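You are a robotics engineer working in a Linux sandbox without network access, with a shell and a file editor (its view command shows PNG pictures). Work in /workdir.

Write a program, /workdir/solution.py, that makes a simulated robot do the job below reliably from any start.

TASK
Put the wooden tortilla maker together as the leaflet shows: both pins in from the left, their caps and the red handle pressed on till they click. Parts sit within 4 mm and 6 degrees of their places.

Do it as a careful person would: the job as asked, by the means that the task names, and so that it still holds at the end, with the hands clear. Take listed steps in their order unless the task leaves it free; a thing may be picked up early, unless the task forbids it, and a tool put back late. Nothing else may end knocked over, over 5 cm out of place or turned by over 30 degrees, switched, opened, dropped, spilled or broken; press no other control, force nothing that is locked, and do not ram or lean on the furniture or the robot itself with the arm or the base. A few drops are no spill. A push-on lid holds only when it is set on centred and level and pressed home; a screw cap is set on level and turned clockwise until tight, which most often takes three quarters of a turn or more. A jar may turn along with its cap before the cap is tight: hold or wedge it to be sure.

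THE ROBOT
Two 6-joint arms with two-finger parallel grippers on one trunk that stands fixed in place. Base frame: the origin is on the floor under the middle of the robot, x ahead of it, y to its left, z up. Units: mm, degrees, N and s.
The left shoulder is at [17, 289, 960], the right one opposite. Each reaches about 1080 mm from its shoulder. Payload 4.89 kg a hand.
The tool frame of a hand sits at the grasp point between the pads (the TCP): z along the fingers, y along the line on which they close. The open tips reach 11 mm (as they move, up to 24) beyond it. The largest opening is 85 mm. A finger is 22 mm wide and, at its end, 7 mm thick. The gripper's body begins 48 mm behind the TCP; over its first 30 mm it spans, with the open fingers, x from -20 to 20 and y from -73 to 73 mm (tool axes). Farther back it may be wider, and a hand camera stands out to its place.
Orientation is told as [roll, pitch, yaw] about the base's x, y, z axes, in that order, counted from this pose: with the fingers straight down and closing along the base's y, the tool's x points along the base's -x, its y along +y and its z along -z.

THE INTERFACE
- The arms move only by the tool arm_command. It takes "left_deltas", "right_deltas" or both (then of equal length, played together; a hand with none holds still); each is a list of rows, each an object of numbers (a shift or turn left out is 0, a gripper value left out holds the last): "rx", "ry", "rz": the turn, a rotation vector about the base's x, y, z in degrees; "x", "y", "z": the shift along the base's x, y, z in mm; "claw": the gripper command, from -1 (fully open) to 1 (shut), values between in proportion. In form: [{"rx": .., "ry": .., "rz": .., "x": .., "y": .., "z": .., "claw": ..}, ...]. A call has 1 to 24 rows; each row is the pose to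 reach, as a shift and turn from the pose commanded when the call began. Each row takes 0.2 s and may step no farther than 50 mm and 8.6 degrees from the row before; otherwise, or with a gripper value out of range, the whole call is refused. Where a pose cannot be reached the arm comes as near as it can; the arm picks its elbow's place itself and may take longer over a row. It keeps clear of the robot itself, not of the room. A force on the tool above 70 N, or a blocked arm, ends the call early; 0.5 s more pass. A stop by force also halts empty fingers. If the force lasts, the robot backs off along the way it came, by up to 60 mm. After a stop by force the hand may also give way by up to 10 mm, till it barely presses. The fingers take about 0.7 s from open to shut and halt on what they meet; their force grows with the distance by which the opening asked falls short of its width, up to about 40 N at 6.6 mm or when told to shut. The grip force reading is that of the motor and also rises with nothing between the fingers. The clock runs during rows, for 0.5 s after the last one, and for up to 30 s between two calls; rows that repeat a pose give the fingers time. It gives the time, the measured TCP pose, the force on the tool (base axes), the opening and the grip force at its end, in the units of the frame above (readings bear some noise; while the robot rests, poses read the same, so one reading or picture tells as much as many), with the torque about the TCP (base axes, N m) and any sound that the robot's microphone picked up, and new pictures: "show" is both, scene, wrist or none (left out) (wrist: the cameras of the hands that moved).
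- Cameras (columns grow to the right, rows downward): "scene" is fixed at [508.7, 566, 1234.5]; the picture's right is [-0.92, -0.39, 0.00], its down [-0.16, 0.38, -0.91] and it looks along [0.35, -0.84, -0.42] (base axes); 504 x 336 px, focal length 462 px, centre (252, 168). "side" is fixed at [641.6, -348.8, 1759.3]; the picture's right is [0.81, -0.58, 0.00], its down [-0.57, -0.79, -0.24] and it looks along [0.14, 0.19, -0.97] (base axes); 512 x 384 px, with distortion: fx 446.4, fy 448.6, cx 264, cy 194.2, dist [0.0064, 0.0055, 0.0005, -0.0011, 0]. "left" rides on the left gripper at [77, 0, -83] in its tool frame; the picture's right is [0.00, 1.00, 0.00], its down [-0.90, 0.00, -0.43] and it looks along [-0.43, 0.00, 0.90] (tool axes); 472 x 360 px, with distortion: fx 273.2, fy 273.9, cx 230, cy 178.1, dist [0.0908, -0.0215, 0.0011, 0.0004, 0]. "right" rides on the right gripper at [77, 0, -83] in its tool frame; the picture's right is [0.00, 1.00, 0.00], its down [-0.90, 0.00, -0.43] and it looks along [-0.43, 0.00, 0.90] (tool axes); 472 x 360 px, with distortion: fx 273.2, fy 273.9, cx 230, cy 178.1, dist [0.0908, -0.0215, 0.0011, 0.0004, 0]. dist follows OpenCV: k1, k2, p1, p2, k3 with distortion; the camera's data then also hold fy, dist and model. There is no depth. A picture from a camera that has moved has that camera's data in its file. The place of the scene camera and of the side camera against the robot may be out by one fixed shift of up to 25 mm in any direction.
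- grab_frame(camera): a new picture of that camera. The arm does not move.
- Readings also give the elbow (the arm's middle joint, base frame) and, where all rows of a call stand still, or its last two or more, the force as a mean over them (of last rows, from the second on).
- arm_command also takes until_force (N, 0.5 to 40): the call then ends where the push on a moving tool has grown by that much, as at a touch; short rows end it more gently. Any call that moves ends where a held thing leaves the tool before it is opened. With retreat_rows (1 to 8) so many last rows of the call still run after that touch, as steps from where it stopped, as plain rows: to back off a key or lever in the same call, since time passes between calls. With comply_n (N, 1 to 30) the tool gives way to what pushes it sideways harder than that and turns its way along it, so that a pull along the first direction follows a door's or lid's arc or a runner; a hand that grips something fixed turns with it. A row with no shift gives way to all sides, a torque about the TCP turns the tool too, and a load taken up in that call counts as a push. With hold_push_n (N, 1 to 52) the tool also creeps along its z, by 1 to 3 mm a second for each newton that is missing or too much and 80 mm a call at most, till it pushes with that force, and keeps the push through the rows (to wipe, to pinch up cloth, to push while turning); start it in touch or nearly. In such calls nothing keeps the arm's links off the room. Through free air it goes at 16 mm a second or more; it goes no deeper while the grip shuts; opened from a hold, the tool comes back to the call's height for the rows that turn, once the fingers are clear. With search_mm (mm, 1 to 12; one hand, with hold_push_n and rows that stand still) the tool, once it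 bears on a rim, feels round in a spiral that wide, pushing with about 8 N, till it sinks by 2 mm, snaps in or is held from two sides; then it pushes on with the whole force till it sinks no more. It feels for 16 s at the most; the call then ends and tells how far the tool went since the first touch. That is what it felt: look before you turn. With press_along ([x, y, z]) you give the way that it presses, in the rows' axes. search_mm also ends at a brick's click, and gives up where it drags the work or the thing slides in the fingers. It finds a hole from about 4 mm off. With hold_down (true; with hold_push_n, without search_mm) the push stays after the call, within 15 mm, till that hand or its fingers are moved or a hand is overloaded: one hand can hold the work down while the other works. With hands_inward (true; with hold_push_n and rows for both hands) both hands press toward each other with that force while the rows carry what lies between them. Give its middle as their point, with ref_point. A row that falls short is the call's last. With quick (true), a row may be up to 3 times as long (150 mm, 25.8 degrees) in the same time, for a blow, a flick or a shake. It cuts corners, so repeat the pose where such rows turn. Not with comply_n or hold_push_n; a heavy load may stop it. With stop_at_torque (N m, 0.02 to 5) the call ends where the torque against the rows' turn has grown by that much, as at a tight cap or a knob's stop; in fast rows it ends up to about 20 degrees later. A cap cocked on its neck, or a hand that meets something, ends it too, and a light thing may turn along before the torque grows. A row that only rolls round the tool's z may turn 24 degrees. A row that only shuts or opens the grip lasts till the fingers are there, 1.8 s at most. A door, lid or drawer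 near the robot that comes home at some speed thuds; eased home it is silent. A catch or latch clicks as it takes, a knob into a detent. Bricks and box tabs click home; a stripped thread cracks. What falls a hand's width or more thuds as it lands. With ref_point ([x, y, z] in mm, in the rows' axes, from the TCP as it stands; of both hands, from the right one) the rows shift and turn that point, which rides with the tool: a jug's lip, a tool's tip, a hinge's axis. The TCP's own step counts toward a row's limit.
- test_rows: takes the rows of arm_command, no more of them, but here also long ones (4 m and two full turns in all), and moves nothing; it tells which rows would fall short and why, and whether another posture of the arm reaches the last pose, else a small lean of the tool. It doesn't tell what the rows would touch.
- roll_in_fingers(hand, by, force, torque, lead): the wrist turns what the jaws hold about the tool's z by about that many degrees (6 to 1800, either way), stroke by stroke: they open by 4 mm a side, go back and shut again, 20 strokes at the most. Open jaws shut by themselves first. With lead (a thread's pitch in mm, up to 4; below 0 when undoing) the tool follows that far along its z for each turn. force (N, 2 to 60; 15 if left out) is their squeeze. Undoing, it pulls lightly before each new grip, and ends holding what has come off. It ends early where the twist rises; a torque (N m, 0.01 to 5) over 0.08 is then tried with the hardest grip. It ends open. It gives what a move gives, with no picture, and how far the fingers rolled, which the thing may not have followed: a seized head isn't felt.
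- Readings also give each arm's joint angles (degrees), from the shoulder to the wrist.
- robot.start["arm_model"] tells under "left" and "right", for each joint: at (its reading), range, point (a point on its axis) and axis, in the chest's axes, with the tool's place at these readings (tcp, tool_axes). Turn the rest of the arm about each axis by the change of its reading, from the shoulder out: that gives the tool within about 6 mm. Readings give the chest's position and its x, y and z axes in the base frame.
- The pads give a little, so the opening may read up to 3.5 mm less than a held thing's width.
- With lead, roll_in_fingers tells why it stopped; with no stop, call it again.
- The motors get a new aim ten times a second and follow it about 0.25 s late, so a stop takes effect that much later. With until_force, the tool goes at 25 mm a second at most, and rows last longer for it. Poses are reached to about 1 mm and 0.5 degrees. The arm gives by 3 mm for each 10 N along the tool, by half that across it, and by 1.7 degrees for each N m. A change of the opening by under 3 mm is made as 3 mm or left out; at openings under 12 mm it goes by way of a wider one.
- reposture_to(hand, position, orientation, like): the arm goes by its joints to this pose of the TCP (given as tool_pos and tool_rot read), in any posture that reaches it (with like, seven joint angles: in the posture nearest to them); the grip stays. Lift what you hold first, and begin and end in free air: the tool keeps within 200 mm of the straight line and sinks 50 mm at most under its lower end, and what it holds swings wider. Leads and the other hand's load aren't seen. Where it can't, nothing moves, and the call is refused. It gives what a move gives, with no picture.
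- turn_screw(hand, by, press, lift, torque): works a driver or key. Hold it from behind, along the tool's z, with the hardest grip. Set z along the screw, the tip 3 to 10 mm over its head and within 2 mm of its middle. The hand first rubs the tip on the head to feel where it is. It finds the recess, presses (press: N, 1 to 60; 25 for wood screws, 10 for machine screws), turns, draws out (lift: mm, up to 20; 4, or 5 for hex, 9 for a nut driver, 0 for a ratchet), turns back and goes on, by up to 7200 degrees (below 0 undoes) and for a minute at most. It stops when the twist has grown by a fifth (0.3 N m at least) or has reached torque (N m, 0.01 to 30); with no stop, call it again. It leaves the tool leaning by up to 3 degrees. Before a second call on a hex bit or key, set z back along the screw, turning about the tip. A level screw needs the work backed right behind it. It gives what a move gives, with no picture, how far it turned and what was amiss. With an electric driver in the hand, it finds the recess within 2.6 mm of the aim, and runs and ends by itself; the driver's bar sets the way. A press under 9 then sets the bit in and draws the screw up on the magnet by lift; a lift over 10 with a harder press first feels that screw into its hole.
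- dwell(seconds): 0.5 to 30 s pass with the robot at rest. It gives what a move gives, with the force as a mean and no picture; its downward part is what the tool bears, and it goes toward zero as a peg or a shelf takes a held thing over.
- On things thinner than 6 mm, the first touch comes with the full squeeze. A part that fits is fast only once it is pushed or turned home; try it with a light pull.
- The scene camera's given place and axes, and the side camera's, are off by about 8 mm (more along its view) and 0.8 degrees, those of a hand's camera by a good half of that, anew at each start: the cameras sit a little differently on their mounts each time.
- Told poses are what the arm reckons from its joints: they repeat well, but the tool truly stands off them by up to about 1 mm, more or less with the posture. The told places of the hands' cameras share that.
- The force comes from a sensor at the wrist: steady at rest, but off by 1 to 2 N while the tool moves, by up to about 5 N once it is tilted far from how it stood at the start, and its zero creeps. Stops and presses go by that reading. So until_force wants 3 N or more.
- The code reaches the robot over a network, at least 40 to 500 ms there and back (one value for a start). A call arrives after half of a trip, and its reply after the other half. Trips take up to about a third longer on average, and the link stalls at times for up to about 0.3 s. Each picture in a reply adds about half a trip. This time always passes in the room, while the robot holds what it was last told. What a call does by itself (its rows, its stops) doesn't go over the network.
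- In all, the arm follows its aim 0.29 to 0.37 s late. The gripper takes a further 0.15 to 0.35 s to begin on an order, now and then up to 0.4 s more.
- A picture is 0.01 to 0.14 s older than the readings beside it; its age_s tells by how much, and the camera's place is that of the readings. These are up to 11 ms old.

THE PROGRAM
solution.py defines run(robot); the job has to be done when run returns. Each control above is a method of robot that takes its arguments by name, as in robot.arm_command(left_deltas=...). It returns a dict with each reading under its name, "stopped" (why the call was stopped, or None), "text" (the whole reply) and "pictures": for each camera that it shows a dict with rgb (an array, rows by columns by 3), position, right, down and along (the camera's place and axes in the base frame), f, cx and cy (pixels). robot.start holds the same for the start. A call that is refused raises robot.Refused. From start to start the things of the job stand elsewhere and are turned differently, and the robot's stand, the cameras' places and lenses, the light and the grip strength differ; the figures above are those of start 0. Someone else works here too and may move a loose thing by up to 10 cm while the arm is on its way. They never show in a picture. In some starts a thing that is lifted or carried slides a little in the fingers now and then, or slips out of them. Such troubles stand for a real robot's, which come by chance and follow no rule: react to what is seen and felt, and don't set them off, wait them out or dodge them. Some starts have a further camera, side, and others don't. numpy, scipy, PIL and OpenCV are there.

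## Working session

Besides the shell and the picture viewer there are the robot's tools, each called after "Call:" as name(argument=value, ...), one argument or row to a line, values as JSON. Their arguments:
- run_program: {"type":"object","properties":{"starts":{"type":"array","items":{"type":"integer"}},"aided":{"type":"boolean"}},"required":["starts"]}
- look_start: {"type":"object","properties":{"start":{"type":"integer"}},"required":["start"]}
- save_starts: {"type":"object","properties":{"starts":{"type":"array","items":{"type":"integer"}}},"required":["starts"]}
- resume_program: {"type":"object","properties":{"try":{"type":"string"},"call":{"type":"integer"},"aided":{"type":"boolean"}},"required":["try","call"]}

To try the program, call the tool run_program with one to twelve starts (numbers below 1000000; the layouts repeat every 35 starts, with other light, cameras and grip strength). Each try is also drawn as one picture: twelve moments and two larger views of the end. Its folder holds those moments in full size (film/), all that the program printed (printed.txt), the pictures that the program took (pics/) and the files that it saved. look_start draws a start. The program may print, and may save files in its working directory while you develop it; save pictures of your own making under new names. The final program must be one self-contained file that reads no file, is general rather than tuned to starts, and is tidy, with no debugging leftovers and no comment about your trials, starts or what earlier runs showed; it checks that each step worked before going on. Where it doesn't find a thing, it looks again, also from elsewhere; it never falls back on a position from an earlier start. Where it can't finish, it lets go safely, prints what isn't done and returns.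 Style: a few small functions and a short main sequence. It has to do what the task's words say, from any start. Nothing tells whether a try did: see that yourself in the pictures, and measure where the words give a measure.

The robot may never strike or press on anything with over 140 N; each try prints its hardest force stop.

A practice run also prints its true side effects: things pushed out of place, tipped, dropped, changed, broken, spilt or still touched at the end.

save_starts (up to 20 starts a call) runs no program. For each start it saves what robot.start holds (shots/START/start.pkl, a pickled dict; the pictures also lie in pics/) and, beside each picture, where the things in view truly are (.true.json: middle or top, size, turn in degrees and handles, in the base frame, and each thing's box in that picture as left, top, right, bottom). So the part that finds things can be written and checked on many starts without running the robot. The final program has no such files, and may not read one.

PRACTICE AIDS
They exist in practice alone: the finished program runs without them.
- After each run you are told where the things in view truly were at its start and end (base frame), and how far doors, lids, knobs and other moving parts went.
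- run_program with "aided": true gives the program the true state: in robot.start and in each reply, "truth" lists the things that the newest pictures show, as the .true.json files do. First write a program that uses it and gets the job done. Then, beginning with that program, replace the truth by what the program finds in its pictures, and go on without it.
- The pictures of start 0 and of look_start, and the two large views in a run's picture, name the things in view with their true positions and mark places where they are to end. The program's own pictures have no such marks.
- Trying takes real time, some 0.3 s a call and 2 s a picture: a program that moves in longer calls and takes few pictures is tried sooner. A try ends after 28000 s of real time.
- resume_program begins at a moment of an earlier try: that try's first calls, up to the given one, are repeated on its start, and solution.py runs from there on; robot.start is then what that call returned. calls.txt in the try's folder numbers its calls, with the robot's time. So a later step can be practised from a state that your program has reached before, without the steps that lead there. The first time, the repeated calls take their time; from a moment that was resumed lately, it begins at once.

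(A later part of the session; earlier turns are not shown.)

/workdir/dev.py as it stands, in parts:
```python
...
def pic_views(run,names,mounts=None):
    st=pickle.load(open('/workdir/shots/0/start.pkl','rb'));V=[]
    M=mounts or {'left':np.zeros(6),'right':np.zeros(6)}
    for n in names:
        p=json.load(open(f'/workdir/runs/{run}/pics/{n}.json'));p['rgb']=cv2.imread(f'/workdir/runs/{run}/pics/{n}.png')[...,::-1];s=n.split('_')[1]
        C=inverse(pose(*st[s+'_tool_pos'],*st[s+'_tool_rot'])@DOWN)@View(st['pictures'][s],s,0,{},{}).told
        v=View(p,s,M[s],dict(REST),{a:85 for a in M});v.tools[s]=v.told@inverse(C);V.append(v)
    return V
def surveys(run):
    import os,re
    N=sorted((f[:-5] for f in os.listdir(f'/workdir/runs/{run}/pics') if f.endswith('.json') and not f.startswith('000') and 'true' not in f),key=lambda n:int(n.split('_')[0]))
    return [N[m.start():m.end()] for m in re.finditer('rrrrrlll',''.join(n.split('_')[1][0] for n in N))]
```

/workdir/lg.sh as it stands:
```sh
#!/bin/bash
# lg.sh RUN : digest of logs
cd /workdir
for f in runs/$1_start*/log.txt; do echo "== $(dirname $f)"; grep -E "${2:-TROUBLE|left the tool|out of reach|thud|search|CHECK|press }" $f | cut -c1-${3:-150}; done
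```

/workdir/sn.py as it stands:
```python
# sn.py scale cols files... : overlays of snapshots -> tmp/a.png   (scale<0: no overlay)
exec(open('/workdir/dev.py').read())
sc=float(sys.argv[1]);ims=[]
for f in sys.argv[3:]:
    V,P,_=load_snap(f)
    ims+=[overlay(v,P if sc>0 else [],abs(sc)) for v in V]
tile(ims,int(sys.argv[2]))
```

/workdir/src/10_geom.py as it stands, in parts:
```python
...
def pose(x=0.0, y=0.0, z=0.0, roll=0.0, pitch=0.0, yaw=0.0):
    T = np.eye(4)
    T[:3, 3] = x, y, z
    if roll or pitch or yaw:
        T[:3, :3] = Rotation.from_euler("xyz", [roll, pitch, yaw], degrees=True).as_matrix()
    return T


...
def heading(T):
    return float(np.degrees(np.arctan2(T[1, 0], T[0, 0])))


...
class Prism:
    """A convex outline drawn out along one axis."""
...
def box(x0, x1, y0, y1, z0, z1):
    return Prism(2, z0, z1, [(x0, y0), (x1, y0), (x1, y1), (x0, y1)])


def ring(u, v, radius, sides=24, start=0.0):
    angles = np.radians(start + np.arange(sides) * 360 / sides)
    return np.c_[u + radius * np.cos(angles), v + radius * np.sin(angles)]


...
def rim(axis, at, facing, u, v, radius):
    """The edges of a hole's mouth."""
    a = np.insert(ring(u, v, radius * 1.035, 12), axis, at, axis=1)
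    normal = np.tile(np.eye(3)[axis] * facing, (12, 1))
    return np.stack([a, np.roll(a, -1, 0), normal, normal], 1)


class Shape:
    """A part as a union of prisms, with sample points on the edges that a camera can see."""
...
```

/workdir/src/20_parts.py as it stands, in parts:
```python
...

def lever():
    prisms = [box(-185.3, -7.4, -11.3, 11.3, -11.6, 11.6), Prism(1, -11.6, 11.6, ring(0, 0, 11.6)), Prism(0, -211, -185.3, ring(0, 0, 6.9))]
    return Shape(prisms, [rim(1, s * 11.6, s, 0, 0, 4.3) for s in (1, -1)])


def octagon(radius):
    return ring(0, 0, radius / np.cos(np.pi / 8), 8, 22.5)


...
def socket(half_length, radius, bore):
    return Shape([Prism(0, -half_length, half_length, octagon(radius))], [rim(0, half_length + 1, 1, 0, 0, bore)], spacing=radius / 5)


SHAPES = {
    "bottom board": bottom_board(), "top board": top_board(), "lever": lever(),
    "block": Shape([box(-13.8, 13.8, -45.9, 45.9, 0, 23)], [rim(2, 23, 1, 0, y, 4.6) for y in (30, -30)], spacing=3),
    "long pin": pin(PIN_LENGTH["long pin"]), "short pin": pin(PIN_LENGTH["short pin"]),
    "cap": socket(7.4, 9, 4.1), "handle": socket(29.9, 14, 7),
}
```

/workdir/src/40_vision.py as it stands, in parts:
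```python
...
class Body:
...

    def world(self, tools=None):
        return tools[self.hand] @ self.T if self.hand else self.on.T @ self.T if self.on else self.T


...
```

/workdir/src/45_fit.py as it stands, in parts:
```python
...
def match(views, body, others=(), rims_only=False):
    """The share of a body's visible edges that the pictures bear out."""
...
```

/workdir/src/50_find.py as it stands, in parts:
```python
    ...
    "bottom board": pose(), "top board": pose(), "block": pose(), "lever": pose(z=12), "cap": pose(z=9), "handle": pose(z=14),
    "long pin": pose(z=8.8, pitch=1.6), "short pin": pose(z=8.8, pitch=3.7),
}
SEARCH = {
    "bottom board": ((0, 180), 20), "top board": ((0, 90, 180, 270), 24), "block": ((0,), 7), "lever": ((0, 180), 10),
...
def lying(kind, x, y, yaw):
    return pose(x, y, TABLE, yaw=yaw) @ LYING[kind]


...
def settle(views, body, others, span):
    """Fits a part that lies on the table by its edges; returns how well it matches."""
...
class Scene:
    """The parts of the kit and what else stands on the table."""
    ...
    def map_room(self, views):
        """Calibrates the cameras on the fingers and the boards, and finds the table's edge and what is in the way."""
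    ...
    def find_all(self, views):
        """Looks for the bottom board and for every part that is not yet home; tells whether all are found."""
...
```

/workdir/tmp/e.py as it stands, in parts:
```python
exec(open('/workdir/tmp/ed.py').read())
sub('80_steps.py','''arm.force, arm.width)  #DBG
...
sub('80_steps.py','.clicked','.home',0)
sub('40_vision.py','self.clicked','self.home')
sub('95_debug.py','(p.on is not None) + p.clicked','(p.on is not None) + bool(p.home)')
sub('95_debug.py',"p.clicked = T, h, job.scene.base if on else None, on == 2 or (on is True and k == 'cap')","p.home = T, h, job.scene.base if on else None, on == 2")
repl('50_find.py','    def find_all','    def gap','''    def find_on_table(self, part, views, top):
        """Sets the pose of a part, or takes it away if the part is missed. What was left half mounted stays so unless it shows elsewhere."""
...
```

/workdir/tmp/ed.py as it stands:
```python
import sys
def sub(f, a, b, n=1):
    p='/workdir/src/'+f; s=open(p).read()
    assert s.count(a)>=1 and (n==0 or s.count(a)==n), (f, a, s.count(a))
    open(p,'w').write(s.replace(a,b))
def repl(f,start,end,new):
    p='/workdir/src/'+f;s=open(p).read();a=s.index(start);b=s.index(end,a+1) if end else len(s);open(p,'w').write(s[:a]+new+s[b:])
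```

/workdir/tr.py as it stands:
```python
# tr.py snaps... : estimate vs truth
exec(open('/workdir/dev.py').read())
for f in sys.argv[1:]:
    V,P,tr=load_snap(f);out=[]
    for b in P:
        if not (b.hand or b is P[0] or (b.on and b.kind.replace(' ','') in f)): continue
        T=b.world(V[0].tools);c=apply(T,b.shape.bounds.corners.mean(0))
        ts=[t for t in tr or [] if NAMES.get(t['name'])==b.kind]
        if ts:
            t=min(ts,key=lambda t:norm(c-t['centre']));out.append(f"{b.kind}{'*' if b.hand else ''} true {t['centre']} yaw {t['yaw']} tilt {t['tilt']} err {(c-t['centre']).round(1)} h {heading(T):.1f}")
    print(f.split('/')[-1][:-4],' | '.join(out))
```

```bash
cd /workdir && ./lg.sh 026 "TROUBLE|left the tool|out of reach|thud|dragged|slid |other arm" 120 | grep -v "there is no room" | sed 's/; the commanded.*//' | awk '/^==/{n=0} n++<8'; sed -n '/CHECKPOINT 6/,/CHECK lever/p' runs/026_start37/log.txt | grep -vE "found [^l]|base" | cut -c1-150
```

```text
== runs/026_start37
[388] dragged (-2.3 1.4 -0.1 | -0.3 0.3 -0.9) [-5.9  2.  -1.6] 64.0
[393] slid 0.67 (0.3 0.1 0.1 | 0.3 -0.3 0.1)
[406]   ! right ['heard: thud', 'stopped in row 6 (right hand): the held thing left the tool
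[406] TROUBLE the right arm was stopped on its way 161
[645] TROUBLE the short pin does not go into its place 246
[833] TROUBLE the short pin does not go into its place 310
[966] TROUBLE the short pin has slipped out of the fingers 360
== runs/026_start38
[407] dragged (-1.3 2.1 -1.0 | 0.2 -0.2 -0.8) [-5.2  0.9 -0.5] 63.9
[412] slid 0.57 (1.0 1.4 1.0 | -0.2 0.2 -0.6)
== runs/026_start39
[370] dragged (1.8 2.4 -1.1 | 0.1 -0.3 -0.8) [4.3 2.7 0.3] 64.0
[375] slid 0.7 (-0.5 -0.1 1.1 | -0.1 0.3 0.0)
[433] TROUBLE the short pin is no longer where it was 168
== runs/026_start43
[329] dragged (2.1 1.4 -0.9 | -0.1 -0.3 -0.7) [4.6 0.9 0. ] 63.9
[334] slid 0.67 (-0.4 0.9 0.9 | 0.1 0.3 -0.0)
== runs/026_start45
[327] TROUBLE the block is no longer where it was 116
[481] dragged (-1.7 0.7 -1.0 | -0.0 0.1 0.9) [-3.  -0.2  2.4] 64.0
[487] slid 0.62 (0.7 -0.2 1.0 | -0.0 -0.1 0.4)
== runs/026_start46
[67]   ! right ['stopped in row 6 (right hand): the held thing left the tool
[67] TROUBLE the right arm was stopped on its way 26
[381] dragged (-2.1 -0.1 0.1 | -0.3 0.3 -0.5) [-7.  -1.9  0.9] 64.0
[386] slid 0.62 (0.9 0.8 -0.1 | 0.3 -0.3 -0.1)
== runs/026_start47
[344] dragged (-1.5 0.2 -0.3 | -0.2 0.2 0.1) [-4.2  0.2  1.4] 64.0
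[349] slid 0.69 (-0.1 -0.1 0.3 | 0.2 -0.2 0.1)
== runs/026_start48
[389] dragged (1.4 -2.9 -0.4 | -0.1 -0.0 0.9) [ 4.  -2.1 -0.2] 64.0
[394] slid 0.69 (-0.5 0.5 0.4 | 0.1 -0.0 0.2)
[492] TROUBLE the short pin is no longer where it was 177
[554] TROUBLE the short pin is no longer where it was 199
== runs/026_start61
[89]   ! right ['stopped in row 5 (right hand): the held thing left the tool
[89] TROUBLE the right arm was stopped on its way 37
[216]   ! right ['stopped in row 24 (right hand): the held thing left the tool
[216] dragged (0.8 -0.2 1.5 | 0.1 0.1 -82.3) [-0.5  0.1  2.7] 0.0
[220] slid 0.23 (-6.1 10.5 -1.5 | 0.0 -0.1 -9.4)
[220] TROUBLE the bottom board did not slide all the way 85
[301] dragged (-1.3 2.0 -0.9 | -0.1 0.6 -0.9) [-2.5  2.3  0.8] 64.9
== runs/026_start67
[149] dragged (1.5 -2.4 -1.4 | 0.1 -0.1 0.6) [ 2.4 -1.2  0.2] 64.8
[153] slid 0.67 (0.8 -4.2 1.4 | -0.1 0.1 2.5)
[176] TROUBLE the long pin has slipped in the fingers 57
[271] TROUBLE the long pin has slipped in the fingers 95
[364] TROUBLE the long pin has slipped in the fingers 132
[458] TROUBLE the long pin has slipped in the fingers 169
[393] CHECKPOINT 6 154
[393] plan lever right (-75.0 0.0 15.7 | 0.0 0.0 0.0) 46 [0. 0. 0.] [0. 0. 0.]
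[397] hover lever 0.86 (0.1 -0.4 0.0 | 0.0 0.0 0.1)
[404] gripped 24.0 [0.32 0.22 0.  ] 23.4 (-0.1 0.3 0.3 | -0.0 -0.1 -0.1)
[406]   ! right ['heard: thud', 'stopped in row 6 (right hand): the held thing left the tool; the commanded pose is now the measured one']
[406] TROUBLE the right arm was stopped on its way 161
[406] CHECKPOINT t161 161
[443] found lever 0.66 (array([ 989., -296.]), 9)
[452] plan lever right (-75.0 0.0 15.7 | 0.0 0.0 0.0) 46 [0. 0. 0.] [0. 0. 0.]
[458] hover lever 0.81 (-0.2 -0.3 0.0 | 0.0 0.0 0.2)
[465] gripped 24.0 [0.61 0.26 0.04] 23.6 (0.2 -0.5 0.3 | 0.2 -0.1 -0.1)
[469] vantage left -70.0 40 70 50
[475]   locate lever 0.55 (0.3 0.2 -0.3 | 0.2 0.7 0.1) 0.49 (1.9 0.2 -0.4 | 0.4 0.8 0.0)
[475] aim (-0.6 -0.5 39.1 | -0.1 0.6 0.0)
[478] lead (-0.1 -0.3 0.1 | 0.2 0.1 0.0) [ 0.   0.5 -0.8] 24.0
[479]   locate lever 0.58 (1.2 -0.2 -0.3 | -0.2 -0.2 -0.0) 0.53 (2.3 -0.2 -0.6 | -0.5 -0.4 0.0)
[479] aim (-1.3 0.2 0.7 | 0.4 -0.2 0.1)
[480] lead (0.2 0.2 -0.3 | -0.3 0.0 0.1) [-0.1  0.2 -0.9] 24.0
[494] lead (-1.8 0.2 0.9 | -0.1 0.1 -0.2) [-5.  -0.5  1.9] 24.0
[499]   locate lever 0.62 (-0.7 0.5 0.0 | 0.0 0.0 0.1) 0.64 (-1.3 0.3 0.1 | -2.7 -0.3 0.3)
[499] CHECK lever 0.64 (-1.3 0.3 0.1 | -2.7 -0.3 0.3)
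```

```bash
cd /workdir && sed -n '/CHECKPOINT 2/,$p' runs/026_start67/log.txt | grep -vE "found [^l]|found lever|base|CHECKP|seek" | cut -c1-190 | head -32; python3 tr.py runs/026_start67/s*longpin.pkl | sed 's/bottom board[^|]*|//' | cut -c1-200; python3 sn.py 1.4 2 $(ls runs/026_start67/s*longpin.pkl | head -1)
```

```text
[96] drag (910.0 -240.0 740.0 | 0.0 0.0 0.0) bottom board
[96] plan bottom board right (92.3 0.0 72.6 | 0.0 -20.0 0.0) 85 [0. 0. 0.] [0. 0. 0.]
[109] hover bottom board 0.69 (-0.7 0.6 0.0 | 0.0 0.0 -0.1)
[116] gripped 64.0 [ 0.76 -1.45 -0.28] 25.8 (0.1 0.1 0.0 | -0.0 -0.0 -0.1)
[149] dragged (1.5 -2.4 -1.4 | 0.1 -0.1 0.6) [ 2.4 -1.2  0.2] 64.8
[153] slid 0.67 (0.8 -4.2 1.4 | -0.1 0.1 2.5)
[158] plan long pin left (105.0 0.0 19.5 | 0.0 0.0 0.0) 30 [0. 0. 0.] [14.  0.  0.]
[164] hover long pin 0.71 (0.8 -0.4 0.0 | -0.0 0.0 0.6)
[172] gripped 8.1 [-0.31  0.35  0.44] 26.0 (-0.3 0.1 -0.1 | -0.0 -0.1 0.1)
[176]   locate long pin 0.00 (0.0 0.0 0.0 | 0.0 0.0 0.0) -0.08 (0.0 0.0 0.0 | 0.0 0.0 0.0) -0.05 (0.0 0.0 0.0 | 0.0 0.0 0.0)
[176] TROUBLE the long pin has slipped in the fingers 57
[178] vantage right 7.5 20 0 -50
[185] vantage right 0.0 20 0 0
[200]   ! left ['stopped in row 12 (left hand): UF']
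[200] lead (0.1 0.3 1.9 | 0.0 -0.1 -0.1) [-1.   0.2  1.2] 8.1
[245] found long pin 0.64 (array([723., -80.]), -95)
[245] plan long pin left (105.0 0.0 19.5 | 0.0 0.0 0.0) 30 [0. 0. 0.] [14.  0.  0.]
[260] hover long pin 0.74 (0.6 -0.5 0.0 | -0.0 -0.0 0.5)
[267] gripped 8.1 [-0.38 -0.07  0.71] 25.6 (-0.2 0.8 0.2 | 0.0 0.1 -0.1)
[271]   locate long pin 0.00 (0.0 0.0 0.0 | 0.0 0.0 0.0) -0.08 (0.0 0.0 0.0 | 0.0 0.0 0.0) -0.05 (0.0 0.0 0.0 | 0.0 0.0 0.0)
[271] TROUBLE the long pin has slipped in the fingers 95
[273] vantage right 7.5 20 0 -50
[278] vantage right 0.0 20 0 0
[293]   ! left ['stopped in row 12 (left hand): UF']
[293] lead (0.1 -0.4 2.4 | 0.1 0.2 0.1) [-0.4  0.4  0.8] 8.1
[339] found long pin 0.64 (array([723., -80.]), -95)
[339] plan long pin left (105.0 0.0 19.5 | 0.0 0.0 0.0) 30 [0. 0. 0.] [14.  0.  0.]
[353] hover long pin 0.73 (0.7 -0.4 0.0 | -0.0 -0.0 0.6)
[360] gripped 8.1 [-0.48  0.34  0.53] 25.7 (-0.1 -0.6 -0.5 | 0.0 0.2 -0.0)
[364]   locate long pin 0.00 (0.0 0.0 0.0 | 0.0 0.0 0.0) -0.08 (0.0 0.0 0.0 | 0.0 0.0 0.0) -0.05 (0.0 0.0 0.0 | 0.0 0.0 0.0)
[364] TROUBLE the long pin has slipped in the fingers 132
[366] vantage right 7.5 20 0 -50
s008_longpin  long pin* true [802.0, -60.0, 817.0] yaw 3.0 tilt 90 err [-0.   1.9  0.1] h -86.9
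s012_longpin  long pin* true [804.0, -60.0, 817.0] yaw 2.0 tilt 90 err [ 0.3  3.4 -0.4] h -87.7
s016_longpin  long pin* true [804.0, -60.0, 817.0] yaw 2.0 tilt 90 err [ 0.   2.9 -0.3] h -87.6
s020_longpin  long pin* true [804.0, -60.0, 817.0] yaw 3.0 tilt 90 err [ 0.2  2.7 -0.2] h -87.5
```

View /workdir/tmp/a.png

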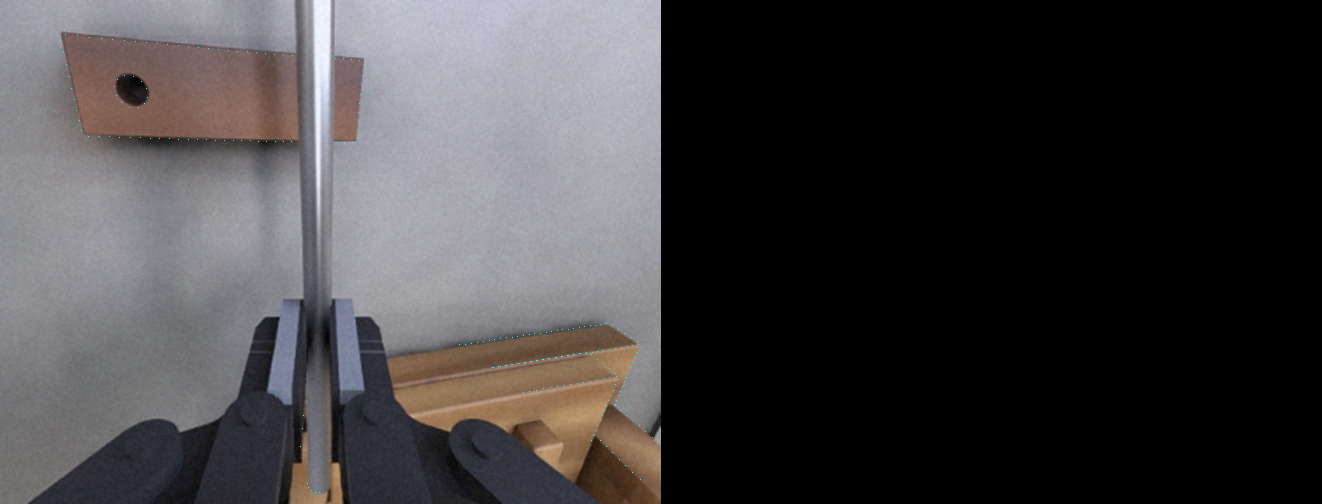

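```bash
cd /workdir
python3 - <<'E'
exec(open('/workdir/tmp/ed.py').read())
repl('20_parts.py','def lever','def octagon','''def lever(eye_axis):
    prisms = [box(-185.3, -7.4, -11.45, 11.45, -11.45, 11.45), Prism(eye_axis, -11.6, 11.6, ring(0, 0, 11.6)), Prism(0, -211, -185.3, ring(0, 0, 6.9))]
    return Shape(prisms, [rim(eye_axis, s * 11.6, s, 0, 0, 4.3) for s in (1, -1)])


''')
sub('20_parts.py','-11.45, 11.45, -11.45, 11.45','-11.3, 11.3, -11.6, 11.6')
sub('20_parts.py','"lever": lever(),','"lever": lever(1),')
sub('20_parts.py','''socket(29.9, 14, 7),
}''','''socket(29.9, 14, 7),
    "tipped lever": lever(2), "tipped cap": Shape([Prism(2, -7.4, 7.4, octagon(9))], spacing=1.8),
    "tipped block": Shape([box(-11.5, 11.5, -45.9, 45.9, 0, 27.6)], [rim(0, s * 11.5, s, y, 13.8, 4.6) for y in (30, -30) for s in (1, -1)], spacing=3),
}

# A part that has fallen may lie a quarter turn off. These are the poses that the upright part then has in the tipped one.
UPRIGHT = {
    "lever": [pose(roll=turn) for turn in (90, -90)], "cap": [pose(pitch=turn) for turn in (90, -90)],
    "block": [pose(z=13.8, pitch=turn) @ pose(z=-11.5) for turn in (90, -90)],
}''')
sub('50_find.py','''pose(z=8.8, pitch=3.7),
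''','''pose(z=8.8, pitch=3.7),
    "tipped lever": pose(z=12), "tipped block": pose(), "tipped cap": pose(z=8.5),
''')
sub('40_vision.py','''    def world(self''','''    def becomes(self, kind, T):
        self.kind, self.shape, self.T = kind, SHAPES[kind], T

    def world(self''')
E
cat > tmp/sv2.py <<'E'
exec(open('/workdir/dev.py').read())
for a in sys.argv[1:]:
    run,k=a.split(':');S=surveys(run);sc=Scene();M={'left':np.zeros(6),'right':np.zeros(6)}
    sc.map_room(pic_views(run,S[0],M));V=pic_views(run,S[int(k)],M);sc.find_all(V);o=[]
    for p in sc.parts:
        if p.kind in UPRIGHT and p.T is not None:
            k0,T=p.kind,p.T;o.append(k0[:3])
            for kind in ('tipped '+k0,k0):
                p.becomes(kind,lying(kind,*T[:2,3],heading(T)));o.append(f'{settle(V,p,sc.bodies,4):.2f}/{match(V,p,sc.bodies,True):.2f}')
    print(a,*o)
E
(python3 tmp/sv2.py 026_start37:{0,1} 026_start{38,39}:0 > tmp/o1.txt 2>&1 & python3 tmp/sv2.py 026_start{43,45,61,67}:0 > tmp/o2.txt 2>&1; wait); cat tmp/o1.txt tmp/o2.txt | sed 's/0\./\./g'
```

```text
026_start37:0 lev .71/.25 .76/.38 blo .42/.27 .85/.83 cap .40/.00 .66/.29 cap .49/.00 .66/.42
026_start37:1 lev .83/.84 .73/.40 cap .46/.00 .67/.38 cap .60/.00 .47/.00
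026_start38:0 lev .71/.25 .75/.34 blo .40/.20 .90/.87 cap .43/.00 .65/.34 cap .56/.00 .58/.32
026_start39:0 lev .71/.30 .76/.43 blo .40/.31 .85/.83 cap .47/.00 .66/.38 cap .49/.00 .61/.23
026_start43:0 lev .71/.26 .75/.45 blo .42/.45 .86/.76 cap .42/.00 .65/.35 cap .49/.00 .60/.18
026_start45:0 lev .71/.25 .76/.32 blo .42/.38 .89/.85 cap .42/.00 .65/.29 cap .51/.00 .63/.18
026_start61:0 lev .70/.28 .75/.31 blo .44/.41 .89/.83 cap .47/.00 .66/.26 cap .52/.00 .65/.34
026_start67:0 lev .74/.32 .79/.38 blo .40/.35 .88/.87 cap .45/.00 .65/.25 cap .54/.00 .63/.31
```

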